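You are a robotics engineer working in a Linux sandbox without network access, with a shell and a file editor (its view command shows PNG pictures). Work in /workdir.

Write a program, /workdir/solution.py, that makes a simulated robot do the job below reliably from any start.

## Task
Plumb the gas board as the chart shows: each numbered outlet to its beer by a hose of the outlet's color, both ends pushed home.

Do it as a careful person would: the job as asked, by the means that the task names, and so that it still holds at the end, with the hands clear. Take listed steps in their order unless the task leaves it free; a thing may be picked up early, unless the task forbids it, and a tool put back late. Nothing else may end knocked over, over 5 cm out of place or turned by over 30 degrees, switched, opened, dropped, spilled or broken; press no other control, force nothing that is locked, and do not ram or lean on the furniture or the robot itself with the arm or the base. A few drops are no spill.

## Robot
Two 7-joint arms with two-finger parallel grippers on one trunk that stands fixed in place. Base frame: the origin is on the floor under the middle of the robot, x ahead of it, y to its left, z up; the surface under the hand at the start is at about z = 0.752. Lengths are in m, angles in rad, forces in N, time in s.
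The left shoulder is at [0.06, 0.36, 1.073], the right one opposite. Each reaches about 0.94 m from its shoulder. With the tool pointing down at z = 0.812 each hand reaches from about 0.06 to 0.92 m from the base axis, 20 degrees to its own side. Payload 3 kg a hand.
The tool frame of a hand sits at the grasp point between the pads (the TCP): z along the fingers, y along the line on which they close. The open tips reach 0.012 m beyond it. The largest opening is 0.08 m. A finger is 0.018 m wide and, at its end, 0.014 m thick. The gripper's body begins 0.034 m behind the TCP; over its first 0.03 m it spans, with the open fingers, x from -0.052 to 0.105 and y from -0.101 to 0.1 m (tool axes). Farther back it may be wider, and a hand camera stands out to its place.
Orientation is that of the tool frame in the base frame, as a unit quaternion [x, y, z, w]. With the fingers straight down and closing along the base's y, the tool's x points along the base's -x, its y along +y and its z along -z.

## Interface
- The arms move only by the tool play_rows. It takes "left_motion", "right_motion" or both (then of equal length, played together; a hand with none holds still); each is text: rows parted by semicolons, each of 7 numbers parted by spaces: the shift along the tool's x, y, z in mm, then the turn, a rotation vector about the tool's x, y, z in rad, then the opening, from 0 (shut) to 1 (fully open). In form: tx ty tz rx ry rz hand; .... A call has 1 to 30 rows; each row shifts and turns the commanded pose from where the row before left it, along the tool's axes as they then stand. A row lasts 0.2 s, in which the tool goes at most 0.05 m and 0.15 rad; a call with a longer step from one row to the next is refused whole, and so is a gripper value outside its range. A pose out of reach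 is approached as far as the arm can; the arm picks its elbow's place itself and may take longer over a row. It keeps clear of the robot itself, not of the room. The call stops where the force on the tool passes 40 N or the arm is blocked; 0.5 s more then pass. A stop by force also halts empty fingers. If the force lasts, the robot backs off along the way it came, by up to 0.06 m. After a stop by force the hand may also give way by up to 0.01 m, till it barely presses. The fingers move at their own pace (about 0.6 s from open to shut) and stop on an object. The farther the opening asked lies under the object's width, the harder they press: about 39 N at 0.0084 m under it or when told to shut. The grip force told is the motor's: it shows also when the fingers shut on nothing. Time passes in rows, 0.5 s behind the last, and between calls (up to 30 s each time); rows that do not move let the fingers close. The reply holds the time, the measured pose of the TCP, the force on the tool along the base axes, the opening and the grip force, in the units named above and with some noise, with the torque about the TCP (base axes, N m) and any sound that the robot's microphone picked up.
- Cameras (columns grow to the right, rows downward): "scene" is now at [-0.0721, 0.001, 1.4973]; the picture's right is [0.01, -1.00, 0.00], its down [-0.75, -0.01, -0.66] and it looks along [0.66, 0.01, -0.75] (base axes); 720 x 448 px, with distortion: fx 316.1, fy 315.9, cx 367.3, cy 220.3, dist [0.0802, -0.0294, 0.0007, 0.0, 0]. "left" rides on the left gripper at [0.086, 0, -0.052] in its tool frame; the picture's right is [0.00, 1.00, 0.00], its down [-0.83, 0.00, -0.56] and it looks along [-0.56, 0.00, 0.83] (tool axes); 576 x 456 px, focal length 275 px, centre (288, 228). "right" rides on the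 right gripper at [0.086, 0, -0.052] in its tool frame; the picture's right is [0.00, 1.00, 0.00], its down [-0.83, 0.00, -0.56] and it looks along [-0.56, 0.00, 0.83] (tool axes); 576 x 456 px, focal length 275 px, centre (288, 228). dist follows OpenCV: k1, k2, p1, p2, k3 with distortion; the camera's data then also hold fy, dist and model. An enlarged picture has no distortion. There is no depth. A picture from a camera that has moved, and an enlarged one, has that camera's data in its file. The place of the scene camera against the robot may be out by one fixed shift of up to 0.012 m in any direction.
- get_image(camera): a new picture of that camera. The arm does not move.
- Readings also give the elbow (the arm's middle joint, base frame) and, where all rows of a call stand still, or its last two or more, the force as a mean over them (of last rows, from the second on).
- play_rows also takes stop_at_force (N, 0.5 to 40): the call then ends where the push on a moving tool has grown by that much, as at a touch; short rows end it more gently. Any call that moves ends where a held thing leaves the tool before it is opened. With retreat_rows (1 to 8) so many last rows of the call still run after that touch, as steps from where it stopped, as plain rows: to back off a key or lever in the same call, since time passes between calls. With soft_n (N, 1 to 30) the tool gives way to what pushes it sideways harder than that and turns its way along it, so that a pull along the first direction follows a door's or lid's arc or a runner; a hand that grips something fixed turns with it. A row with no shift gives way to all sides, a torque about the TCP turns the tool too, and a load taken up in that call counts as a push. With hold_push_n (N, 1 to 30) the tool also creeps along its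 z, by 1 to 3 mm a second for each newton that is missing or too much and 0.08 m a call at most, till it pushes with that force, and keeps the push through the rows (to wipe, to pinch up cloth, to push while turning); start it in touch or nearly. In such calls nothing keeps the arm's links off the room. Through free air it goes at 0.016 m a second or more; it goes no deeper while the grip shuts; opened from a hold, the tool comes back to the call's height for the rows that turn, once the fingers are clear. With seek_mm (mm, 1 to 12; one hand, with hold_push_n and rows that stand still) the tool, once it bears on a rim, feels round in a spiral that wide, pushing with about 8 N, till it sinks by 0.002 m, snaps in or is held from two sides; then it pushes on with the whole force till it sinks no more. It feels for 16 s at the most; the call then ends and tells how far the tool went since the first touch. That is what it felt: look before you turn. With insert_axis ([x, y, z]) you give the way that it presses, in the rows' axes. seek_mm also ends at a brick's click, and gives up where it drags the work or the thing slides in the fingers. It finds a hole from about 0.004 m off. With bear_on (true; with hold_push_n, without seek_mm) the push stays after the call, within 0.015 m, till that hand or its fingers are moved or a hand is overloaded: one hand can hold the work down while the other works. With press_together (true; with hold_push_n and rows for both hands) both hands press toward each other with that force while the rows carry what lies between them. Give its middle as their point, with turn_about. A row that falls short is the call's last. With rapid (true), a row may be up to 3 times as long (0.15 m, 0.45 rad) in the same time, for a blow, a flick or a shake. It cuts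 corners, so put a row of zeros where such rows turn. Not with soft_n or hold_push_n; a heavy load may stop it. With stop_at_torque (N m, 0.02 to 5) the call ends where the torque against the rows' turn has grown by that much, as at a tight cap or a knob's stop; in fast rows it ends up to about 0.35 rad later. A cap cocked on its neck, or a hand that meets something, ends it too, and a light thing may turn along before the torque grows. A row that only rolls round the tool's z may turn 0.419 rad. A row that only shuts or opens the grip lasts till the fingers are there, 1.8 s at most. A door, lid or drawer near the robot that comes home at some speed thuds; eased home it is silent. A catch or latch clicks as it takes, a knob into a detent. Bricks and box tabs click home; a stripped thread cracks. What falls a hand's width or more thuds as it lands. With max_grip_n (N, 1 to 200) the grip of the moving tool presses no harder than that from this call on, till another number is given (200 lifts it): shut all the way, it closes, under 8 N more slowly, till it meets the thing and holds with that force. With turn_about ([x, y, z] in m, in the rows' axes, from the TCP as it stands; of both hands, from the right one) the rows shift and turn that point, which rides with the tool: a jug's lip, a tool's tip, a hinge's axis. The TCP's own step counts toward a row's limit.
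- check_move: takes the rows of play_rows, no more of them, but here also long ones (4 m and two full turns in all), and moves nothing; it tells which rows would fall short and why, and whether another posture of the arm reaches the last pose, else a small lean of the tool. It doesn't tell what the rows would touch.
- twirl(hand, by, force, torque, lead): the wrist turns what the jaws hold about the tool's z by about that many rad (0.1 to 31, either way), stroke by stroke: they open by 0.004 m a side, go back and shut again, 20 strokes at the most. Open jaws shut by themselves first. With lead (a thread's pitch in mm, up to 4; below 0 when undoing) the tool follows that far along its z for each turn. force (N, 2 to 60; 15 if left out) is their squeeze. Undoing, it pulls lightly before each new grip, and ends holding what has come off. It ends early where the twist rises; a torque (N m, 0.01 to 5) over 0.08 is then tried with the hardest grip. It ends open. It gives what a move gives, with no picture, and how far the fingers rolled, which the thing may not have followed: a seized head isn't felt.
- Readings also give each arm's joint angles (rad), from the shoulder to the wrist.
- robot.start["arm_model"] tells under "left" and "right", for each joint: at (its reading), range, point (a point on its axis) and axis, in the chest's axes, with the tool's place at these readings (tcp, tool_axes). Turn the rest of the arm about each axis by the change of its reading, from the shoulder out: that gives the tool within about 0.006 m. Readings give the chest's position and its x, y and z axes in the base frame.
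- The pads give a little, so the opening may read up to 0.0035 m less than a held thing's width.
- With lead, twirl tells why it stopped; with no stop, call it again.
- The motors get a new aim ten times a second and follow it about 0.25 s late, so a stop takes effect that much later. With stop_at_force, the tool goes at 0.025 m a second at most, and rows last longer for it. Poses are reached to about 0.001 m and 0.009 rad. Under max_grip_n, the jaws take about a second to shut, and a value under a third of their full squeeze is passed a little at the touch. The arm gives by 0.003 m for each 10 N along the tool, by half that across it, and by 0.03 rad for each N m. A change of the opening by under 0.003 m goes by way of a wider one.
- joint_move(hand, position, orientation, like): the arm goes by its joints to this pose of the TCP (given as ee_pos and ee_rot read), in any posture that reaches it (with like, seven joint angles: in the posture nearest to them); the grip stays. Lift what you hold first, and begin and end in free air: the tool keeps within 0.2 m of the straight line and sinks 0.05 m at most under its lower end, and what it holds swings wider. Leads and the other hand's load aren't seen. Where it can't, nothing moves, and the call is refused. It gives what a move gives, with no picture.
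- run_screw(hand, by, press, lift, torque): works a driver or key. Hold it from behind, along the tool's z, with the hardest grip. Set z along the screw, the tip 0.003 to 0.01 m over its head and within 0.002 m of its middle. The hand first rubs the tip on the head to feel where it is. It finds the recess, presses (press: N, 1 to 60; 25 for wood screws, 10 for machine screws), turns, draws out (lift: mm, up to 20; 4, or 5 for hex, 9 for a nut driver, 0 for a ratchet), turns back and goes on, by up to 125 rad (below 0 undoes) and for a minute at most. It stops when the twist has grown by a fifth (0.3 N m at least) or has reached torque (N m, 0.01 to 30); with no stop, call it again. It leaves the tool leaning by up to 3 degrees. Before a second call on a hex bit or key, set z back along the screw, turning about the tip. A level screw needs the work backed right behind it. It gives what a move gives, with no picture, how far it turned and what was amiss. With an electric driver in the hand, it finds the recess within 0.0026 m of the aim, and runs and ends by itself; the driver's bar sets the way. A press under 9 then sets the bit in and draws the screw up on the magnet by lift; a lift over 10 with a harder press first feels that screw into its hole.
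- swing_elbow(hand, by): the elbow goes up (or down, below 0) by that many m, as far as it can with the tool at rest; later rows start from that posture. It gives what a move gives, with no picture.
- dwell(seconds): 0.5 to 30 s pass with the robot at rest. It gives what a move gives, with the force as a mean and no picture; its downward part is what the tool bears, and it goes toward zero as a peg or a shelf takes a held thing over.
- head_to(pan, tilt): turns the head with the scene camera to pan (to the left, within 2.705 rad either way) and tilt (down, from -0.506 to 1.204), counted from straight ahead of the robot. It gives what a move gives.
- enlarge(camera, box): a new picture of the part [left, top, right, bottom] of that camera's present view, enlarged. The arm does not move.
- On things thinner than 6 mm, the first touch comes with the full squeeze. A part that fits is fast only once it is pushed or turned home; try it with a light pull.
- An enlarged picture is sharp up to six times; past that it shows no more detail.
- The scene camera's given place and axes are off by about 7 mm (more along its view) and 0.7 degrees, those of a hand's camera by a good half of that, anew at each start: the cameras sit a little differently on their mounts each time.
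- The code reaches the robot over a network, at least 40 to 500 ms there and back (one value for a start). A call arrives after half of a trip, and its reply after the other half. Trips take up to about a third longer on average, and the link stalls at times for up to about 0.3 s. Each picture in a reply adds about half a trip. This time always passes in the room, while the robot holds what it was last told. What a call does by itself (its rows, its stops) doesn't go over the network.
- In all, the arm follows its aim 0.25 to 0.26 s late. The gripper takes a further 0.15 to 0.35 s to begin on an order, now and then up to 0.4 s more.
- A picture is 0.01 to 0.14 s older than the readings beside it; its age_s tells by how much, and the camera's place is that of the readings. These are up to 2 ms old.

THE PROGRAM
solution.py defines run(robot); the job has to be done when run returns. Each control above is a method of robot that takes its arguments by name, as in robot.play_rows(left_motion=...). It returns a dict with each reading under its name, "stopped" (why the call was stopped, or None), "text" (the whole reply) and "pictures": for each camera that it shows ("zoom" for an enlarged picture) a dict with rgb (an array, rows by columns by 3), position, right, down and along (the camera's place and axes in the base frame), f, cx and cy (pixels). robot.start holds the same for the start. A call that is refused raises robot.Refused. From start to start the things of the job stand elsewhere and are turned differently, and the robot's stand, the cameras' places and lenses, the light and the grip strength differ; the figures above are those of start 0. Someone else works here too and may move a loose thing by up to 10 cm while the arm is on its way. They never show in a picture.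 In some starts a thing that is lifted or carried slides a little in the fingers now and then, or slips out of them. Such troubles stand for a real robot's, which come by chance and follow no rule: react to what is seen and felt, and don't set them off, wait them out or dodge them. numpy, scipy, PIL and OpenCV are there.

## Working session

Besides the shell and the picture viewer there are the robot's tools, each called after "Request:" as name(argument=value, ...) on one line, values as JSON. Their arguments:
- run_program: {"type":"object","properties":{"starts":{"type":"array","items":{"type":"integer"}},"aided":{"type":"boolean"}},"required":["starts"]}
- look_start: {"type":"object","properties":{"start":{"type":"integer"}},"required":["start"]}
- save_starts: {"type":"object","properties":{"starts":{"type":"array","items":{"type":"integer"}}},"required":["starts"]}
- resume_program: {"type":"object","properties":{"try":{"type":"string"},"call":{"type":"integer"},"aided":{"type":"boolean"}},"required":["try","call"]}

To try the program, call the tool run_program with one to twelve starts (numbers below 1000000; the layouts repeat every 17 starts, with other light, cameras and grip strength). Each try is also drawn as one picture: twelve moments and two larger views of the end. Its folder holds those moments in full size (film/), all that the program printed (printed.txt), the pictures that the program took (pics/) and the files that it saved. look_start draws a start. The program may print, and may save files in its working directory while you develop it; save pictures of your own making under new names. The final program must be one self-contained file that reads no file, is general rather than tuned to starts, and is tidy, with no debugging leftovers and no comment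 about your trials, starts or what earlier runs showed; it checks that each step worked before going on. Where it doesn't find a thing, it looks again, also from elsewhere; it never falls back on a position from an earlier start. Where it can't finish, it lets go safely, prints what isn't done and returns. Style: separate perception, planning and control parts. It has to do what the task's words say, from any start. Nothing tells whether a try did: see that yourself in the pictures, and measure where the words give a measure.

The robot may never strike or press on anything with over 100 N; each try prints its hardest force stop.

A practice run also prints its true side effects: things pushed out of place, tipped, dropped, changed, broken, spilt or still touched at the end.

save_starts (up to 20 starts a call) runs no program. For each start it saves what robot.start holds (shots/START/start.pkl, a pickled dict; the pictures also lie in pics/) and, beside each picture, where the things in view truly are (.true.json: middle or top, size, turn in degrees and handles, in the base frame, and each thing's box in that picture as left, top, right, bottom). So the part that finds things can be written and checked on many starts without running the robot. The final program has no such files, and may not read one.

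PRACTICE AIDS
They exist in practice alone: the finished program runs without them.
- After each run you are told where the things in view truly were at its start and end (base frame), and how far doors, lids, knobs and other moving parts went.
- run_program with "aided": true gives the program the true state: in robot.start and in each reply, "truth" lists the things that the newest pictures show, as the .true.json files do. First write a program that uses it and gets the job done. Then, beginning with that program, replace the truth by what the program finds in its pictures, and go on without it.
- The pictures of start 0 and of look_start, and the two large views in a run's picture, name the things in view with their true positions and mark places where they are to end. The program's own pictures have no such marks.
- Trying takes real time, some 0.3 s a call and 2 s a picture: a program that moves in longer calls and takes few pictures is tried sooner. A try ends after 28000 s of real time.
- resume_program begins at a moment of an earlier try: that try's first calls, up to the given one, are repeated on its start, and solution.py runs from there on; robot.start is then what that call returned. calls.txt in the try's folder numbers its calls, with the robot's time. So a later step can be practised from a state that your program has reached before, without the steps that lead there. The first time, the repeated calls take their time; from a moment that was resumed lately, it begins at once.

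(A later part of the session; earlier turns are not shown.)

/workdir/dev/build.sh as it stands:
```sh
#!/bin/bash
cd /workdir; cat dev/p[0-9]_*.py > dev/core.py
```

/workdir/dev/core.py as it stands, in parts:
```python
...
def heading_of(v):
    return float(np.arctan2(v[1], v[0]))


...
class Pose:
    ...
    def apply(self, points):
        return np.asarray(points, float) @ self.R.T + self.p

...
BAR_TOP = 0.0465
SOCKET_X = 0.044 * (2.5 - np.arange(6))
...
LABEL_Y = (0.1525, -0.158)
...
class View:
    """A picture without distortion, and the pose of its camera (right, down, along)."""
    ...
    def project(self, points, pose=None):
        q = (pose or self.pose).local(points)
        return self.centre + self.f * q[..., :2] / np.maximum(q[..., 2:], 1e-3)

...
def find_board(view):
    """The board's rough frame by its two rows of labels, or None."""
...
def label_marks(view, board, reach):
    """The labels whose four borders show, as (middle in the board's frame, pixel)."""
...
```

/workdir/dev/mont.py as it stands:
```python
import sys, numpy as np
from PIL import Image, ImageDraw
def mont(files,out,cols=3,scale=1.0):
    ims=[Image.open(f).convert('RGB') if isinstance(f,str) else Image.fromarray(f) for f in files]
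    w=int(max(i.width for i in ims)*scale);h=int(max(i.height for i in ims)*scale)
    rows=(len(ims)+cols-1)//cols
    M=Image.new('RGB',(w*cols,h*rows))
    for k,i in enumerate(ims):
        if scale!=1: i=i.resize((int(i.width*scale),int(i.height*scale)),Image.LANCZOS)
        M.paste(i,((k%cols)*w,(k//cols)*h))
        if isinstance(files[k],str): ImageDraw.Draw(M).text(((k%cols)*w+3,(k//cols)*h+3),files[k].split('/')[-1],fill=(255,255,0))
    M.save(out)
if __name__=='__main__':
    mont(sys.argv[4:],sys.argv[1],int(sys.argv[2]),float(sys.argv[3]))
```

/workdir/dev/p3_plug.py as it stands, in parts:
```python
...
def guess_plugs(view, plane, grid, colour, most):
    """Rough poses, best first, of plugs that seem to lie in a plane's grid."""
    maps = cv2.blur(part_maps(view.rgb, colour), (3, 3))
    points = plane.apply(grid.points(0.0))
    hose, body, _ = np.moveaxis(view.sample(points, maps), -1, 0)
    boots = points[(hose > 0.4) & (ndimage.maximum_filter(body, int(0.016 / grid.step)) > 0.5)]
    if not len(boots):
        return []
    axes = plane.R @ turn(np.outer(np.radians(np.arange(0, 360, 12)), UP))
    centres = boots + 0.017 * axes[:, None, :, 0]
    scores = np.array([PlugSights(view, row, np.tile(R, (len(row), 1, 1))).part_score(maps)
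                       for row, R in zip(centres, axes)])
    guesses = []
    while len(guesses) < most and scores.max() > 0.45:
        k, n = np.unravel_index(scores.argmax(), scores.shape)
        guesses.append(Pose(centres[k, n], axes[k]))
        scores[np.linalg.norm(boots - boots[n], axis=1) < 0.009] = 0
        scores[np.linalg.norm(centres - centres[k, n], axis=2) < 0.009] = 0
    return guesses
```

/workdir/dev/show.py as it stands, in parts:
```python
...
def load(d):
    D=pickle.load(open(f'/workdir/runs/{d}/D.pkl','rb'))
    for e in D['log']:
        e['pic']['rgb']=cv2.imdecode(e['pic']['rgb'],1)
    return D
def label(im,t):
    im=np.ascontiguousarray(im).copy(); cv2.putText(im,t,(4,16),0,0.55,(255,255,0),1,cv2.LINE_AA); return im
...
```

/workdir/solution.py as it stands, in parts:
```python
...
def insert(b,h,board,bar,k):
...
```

View /workdir/tmp/m.png

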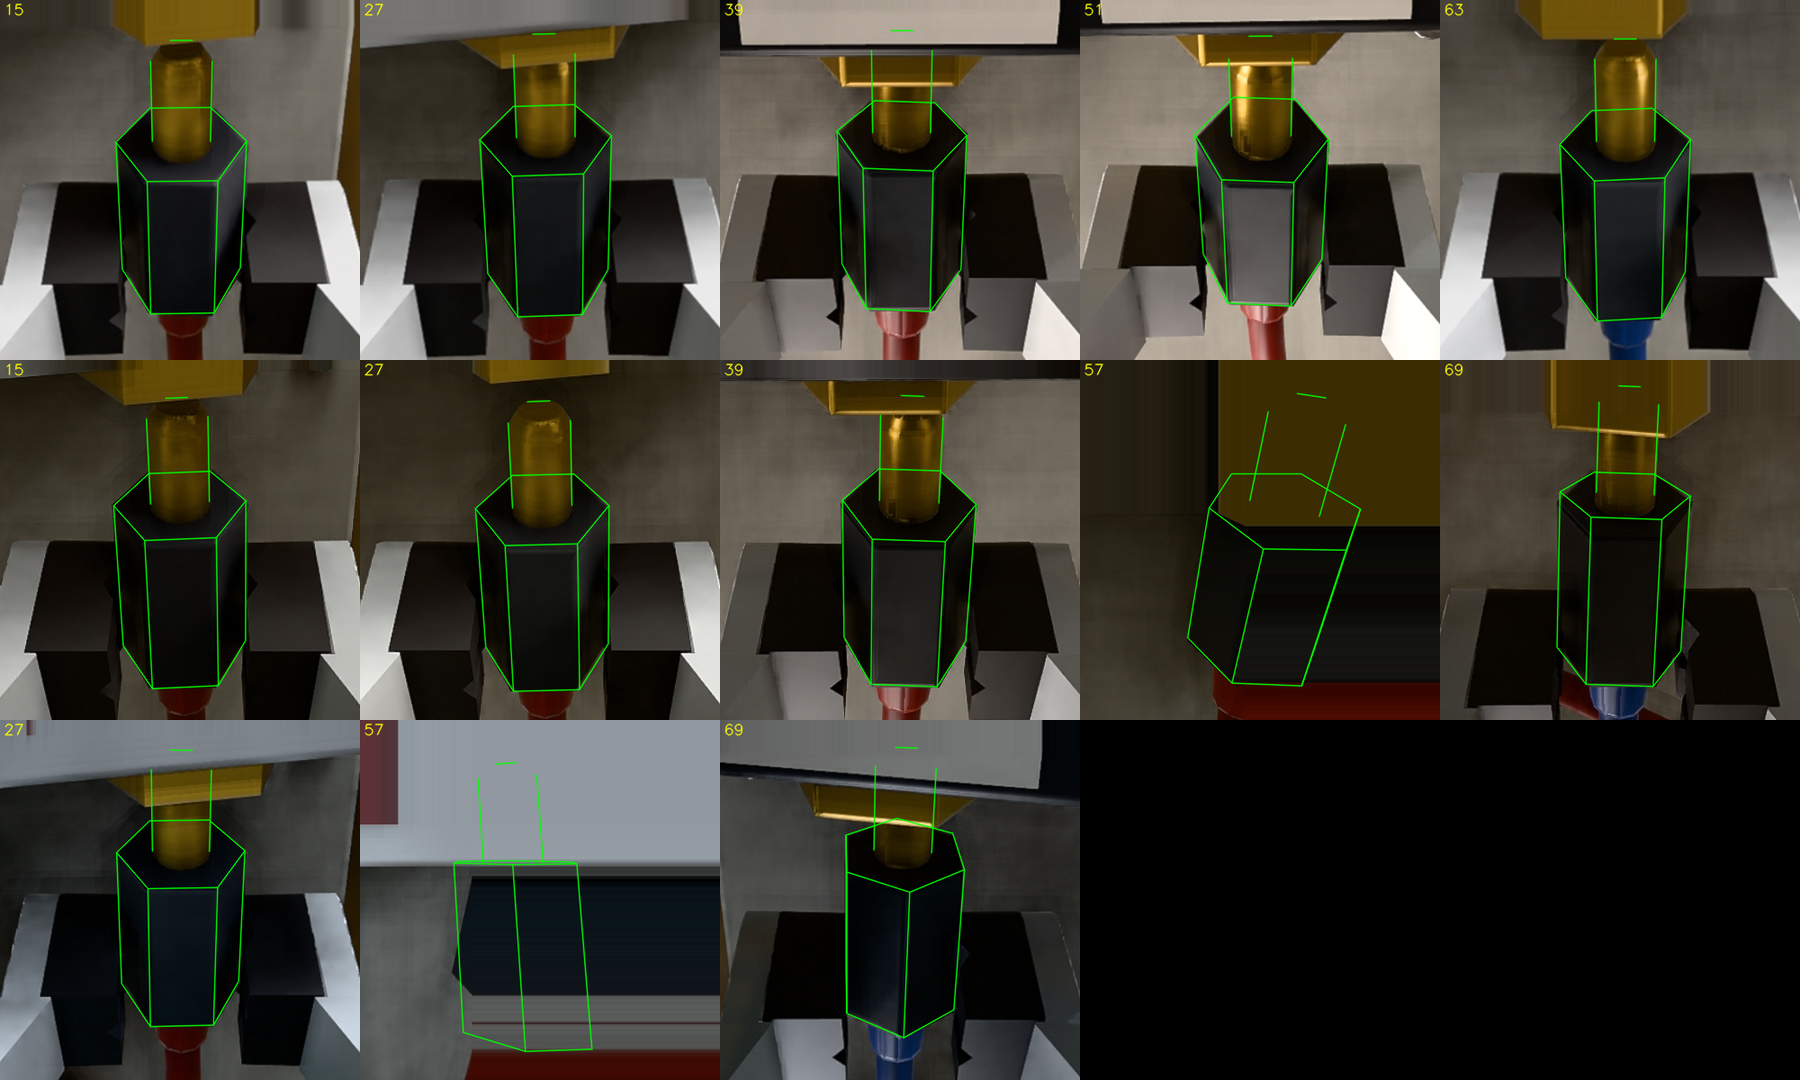

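```bash
cd /workdir; sed -i 's/scores\[np.linalg.norm(boots - boots\[n\], axis=1) < 0.009\] = 0/scores[:, np.linalg.norm(boots - boots[n], axis=1) < 0.009] = 0/' dev/p3_plug.py; bash dev/build.sh; python3 tmp/d.py
```

```text
007_start9 11 1.1s
0.89/1 0.85/1 0.83/2 0.88/1 0.39/115 0.44/108 0.84/1 0.82/1 0.46/137 0.59/156 0.44/161 0.34/123 0.59/156 0.33/105 0.43/24 0.40/25 0.43/24 0.47/110
007_start9 35 0.9s
0.87/2 0.73/49 0.80/53 0.83/2 0.90/2 0.89/1 0.33/63 0.21/60 1.04/147 0.97/79 0.37/253 0.39/219 0.33/226 0.33/228 0.32/254 0.36/93
007_start9 65 1.6s
0.76/53 0.80/53 0.73/49 0.78/44 0.73/35 0.75/37 0.77/48 0.40/94 0.43/89 0.35/77 0.31/65 0.34/88 0.33/70 0.37/52 0.90/3 0.79/37 0.37/125 0.38/168 0.42/65 0.34/158 0.35/165 0.33/153 0.40/49 0.32/148 0.33/156 0.33/89 0.32/145 0.30/84
007_start11 11 1.1s
0.90/2 0.84/3 0.83/2 0.82/3 0.42/133 0.43/125 0.48/68 0.82/2 0.81/2 0.44/96 0.44/95 0.38/79 0.27/183 0.43/83 0.28/164 0.32/131 0.21/154 0.27/148 0.40/20 0.40/24
007_start11 35 1.1s
0.87/2 0.86/1 0.87/2 0.73/52 0.89/3 0.59/47 0.34/67 0.25/64 0.60/56 0.90/43 0.88/109 0.48/210 0.42/187 0.42/187 0.35/206 0.33/178 0.31/190 0.46/93 0.34/108 0.29/183 0.30/182 0.29/181 0.29/186
007_start11 65 1.7s
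0.92/53 0.74/36 0.73/44 0.67/52 0.58/53 0.42/59 0.57/21 0.37/85 0.33/68 0.51/81 0.38/90 0.32/71 0.43/76 0.37/81 0.92/4 0.77/21 0.51/190 0.47/150 0.39/83 0.35/44 0.33/58 0.42/55 0.39/174 0.34/156 0.31/172 0.45/93 0.90/5 0.37/176
007_start2 11 1.3s
0.89/32 0.87/34 0.93/39 0.93/42 0.45/150 0.37/158 0.38/147 0.91/38 0.87/33 0.46/101 0.42/144 0.44/50 0.43/84 0.45/35 0.35/123 0.45/52 0.45/209 0.30/219 0.36/184 0.41/35 0.32/5
007_start2 35 0.8s
1.00/95 0.60/120 0.36/167 0.39/184 0.35/372 0.30/125 0.32/155 0.30/147 0.33/170 0.31/85
007_start2 65 1.8s
0.89/33 1.02/49 1.01/22 0.82/38 0.43/15 0.50/167 0.77/17 0.69/31 0.50/19 0.53/35 0.42/25 0.67/75 0.53/45 0.64/148 0.36/163 0.58/47 0.59/27 0.35/151 0.38/39 0.36/49 0.44/34 0.42/95 0.29/207 0.38/36 0.41/90 0.34/99 0.26/182 0.30/196
```

View /workdir/tmp/m.png

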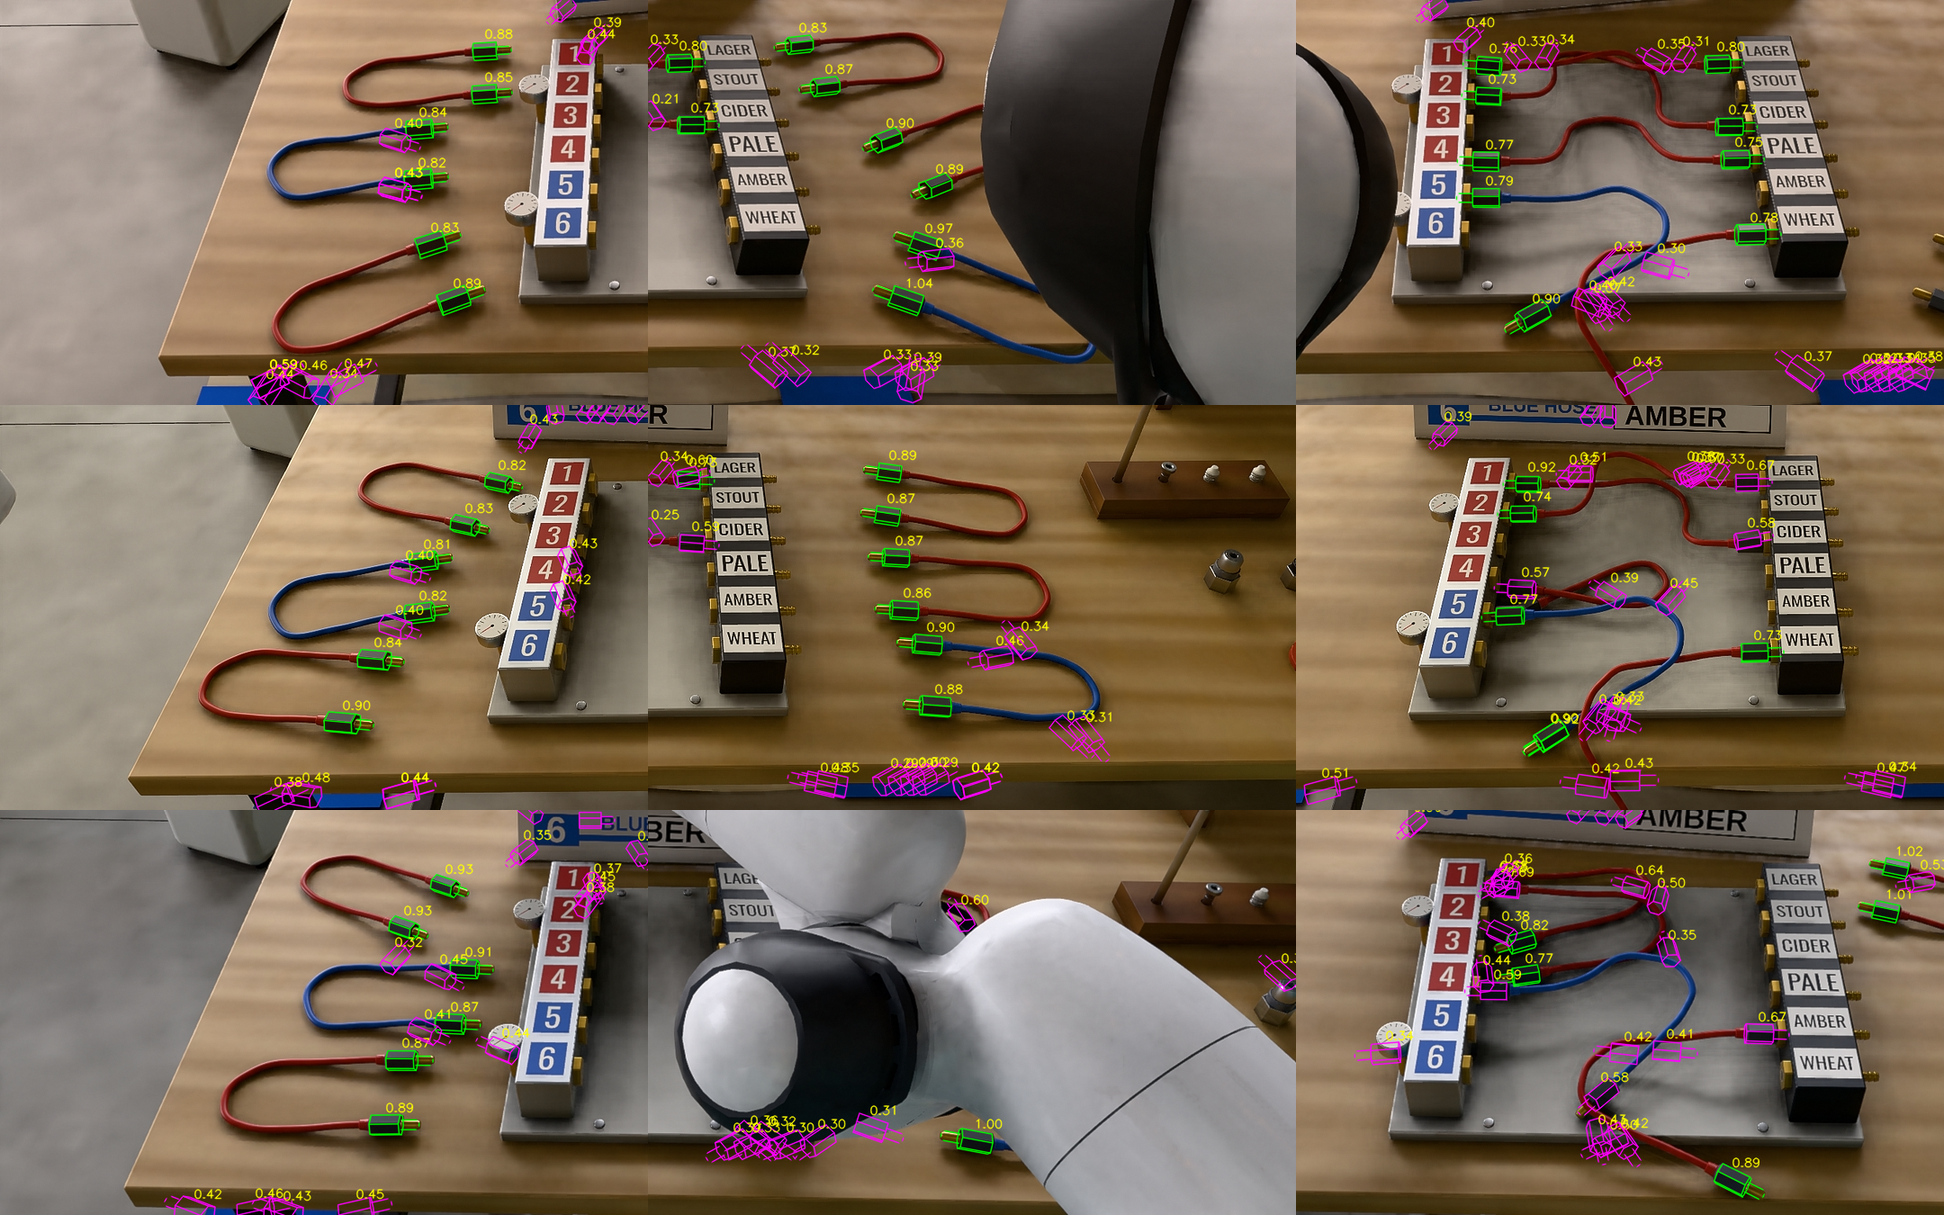

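```bash
cd /workdir; cat > tmp/e.py <<'EOF'
import sys,time; sys.path.insert(0,'/workdir/dev')
from show import *
np.set_printoptions(precision=4,suppress=True)
D=load('007_start2'); L=D['log']
v=View(L[1]['pic']); b=find_board(v); print(b.p,heading_of(b.R[:,0]))
ims=[]
for i in range(1,11):
    v=View(L[i]['pic']); im=np.ascontiguousarray(v.rgb).copy()
    for bar in (0,1):
        for x in SOCKET_X: cv2.circle(im,tuple(map(int,v.project(b.apply([x,LABEL_Y[bar],BAR_TOP])))),3,(0,255,0),-1)
    for p,uv in label_marks(v,b,0.035): cv2.circle(im,tuple(map(int,uv)),3,(255,0,255),-1)
    ims.append(im)
mont(ims,'/workdir/tmp/m.png',4,0.6)
EOF
python3 tmp/e.py
```

```text
[ 0.649 -0.031  0.752] 0.0
```

View /workdir/tmp/m.png

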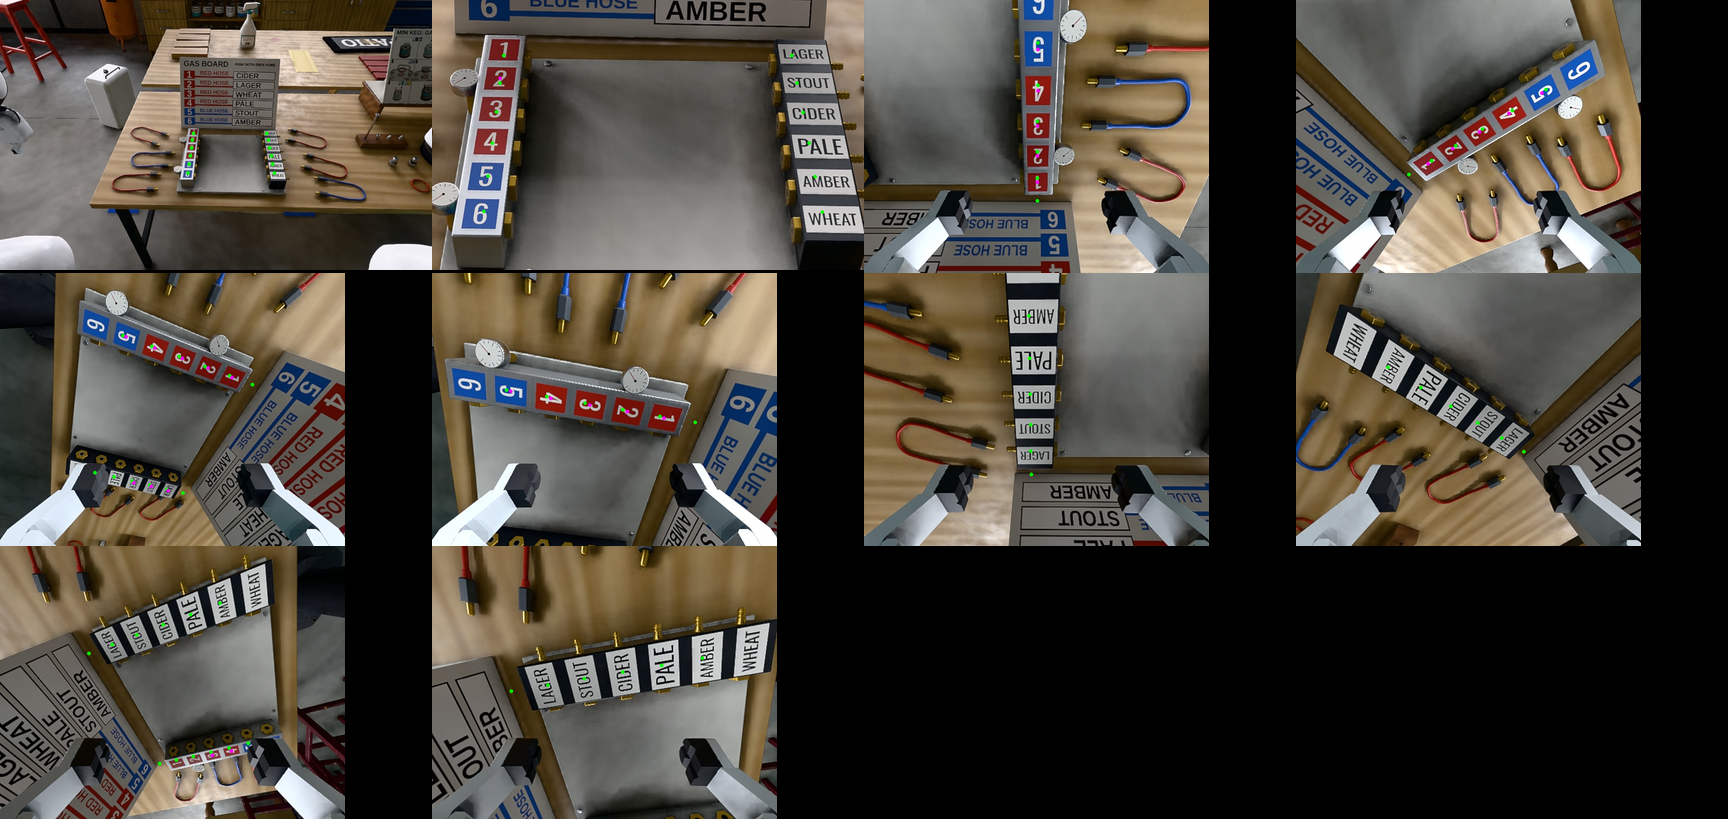

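```bash
cd /workdir; cat > tmp/f.py <<'EOF'
import sys,time; sys.path.insert(0,'/workdir/dev')
from show import *
import __main__
__main__.View=View
ims=[]
for s in (8,16,13,0):
    D=pickle.load(open(f'runs/006_start{s}/D.pkl','rb'))
    ims+=[label(D[k].rgb,f'{s} {k}') for k in ('s_left','s_right','chart')]
mont(ims,'/workdir/tmp/m.png',3,0.9)
EOF
python3 tmp/f.py
```

```text
(no output)
```

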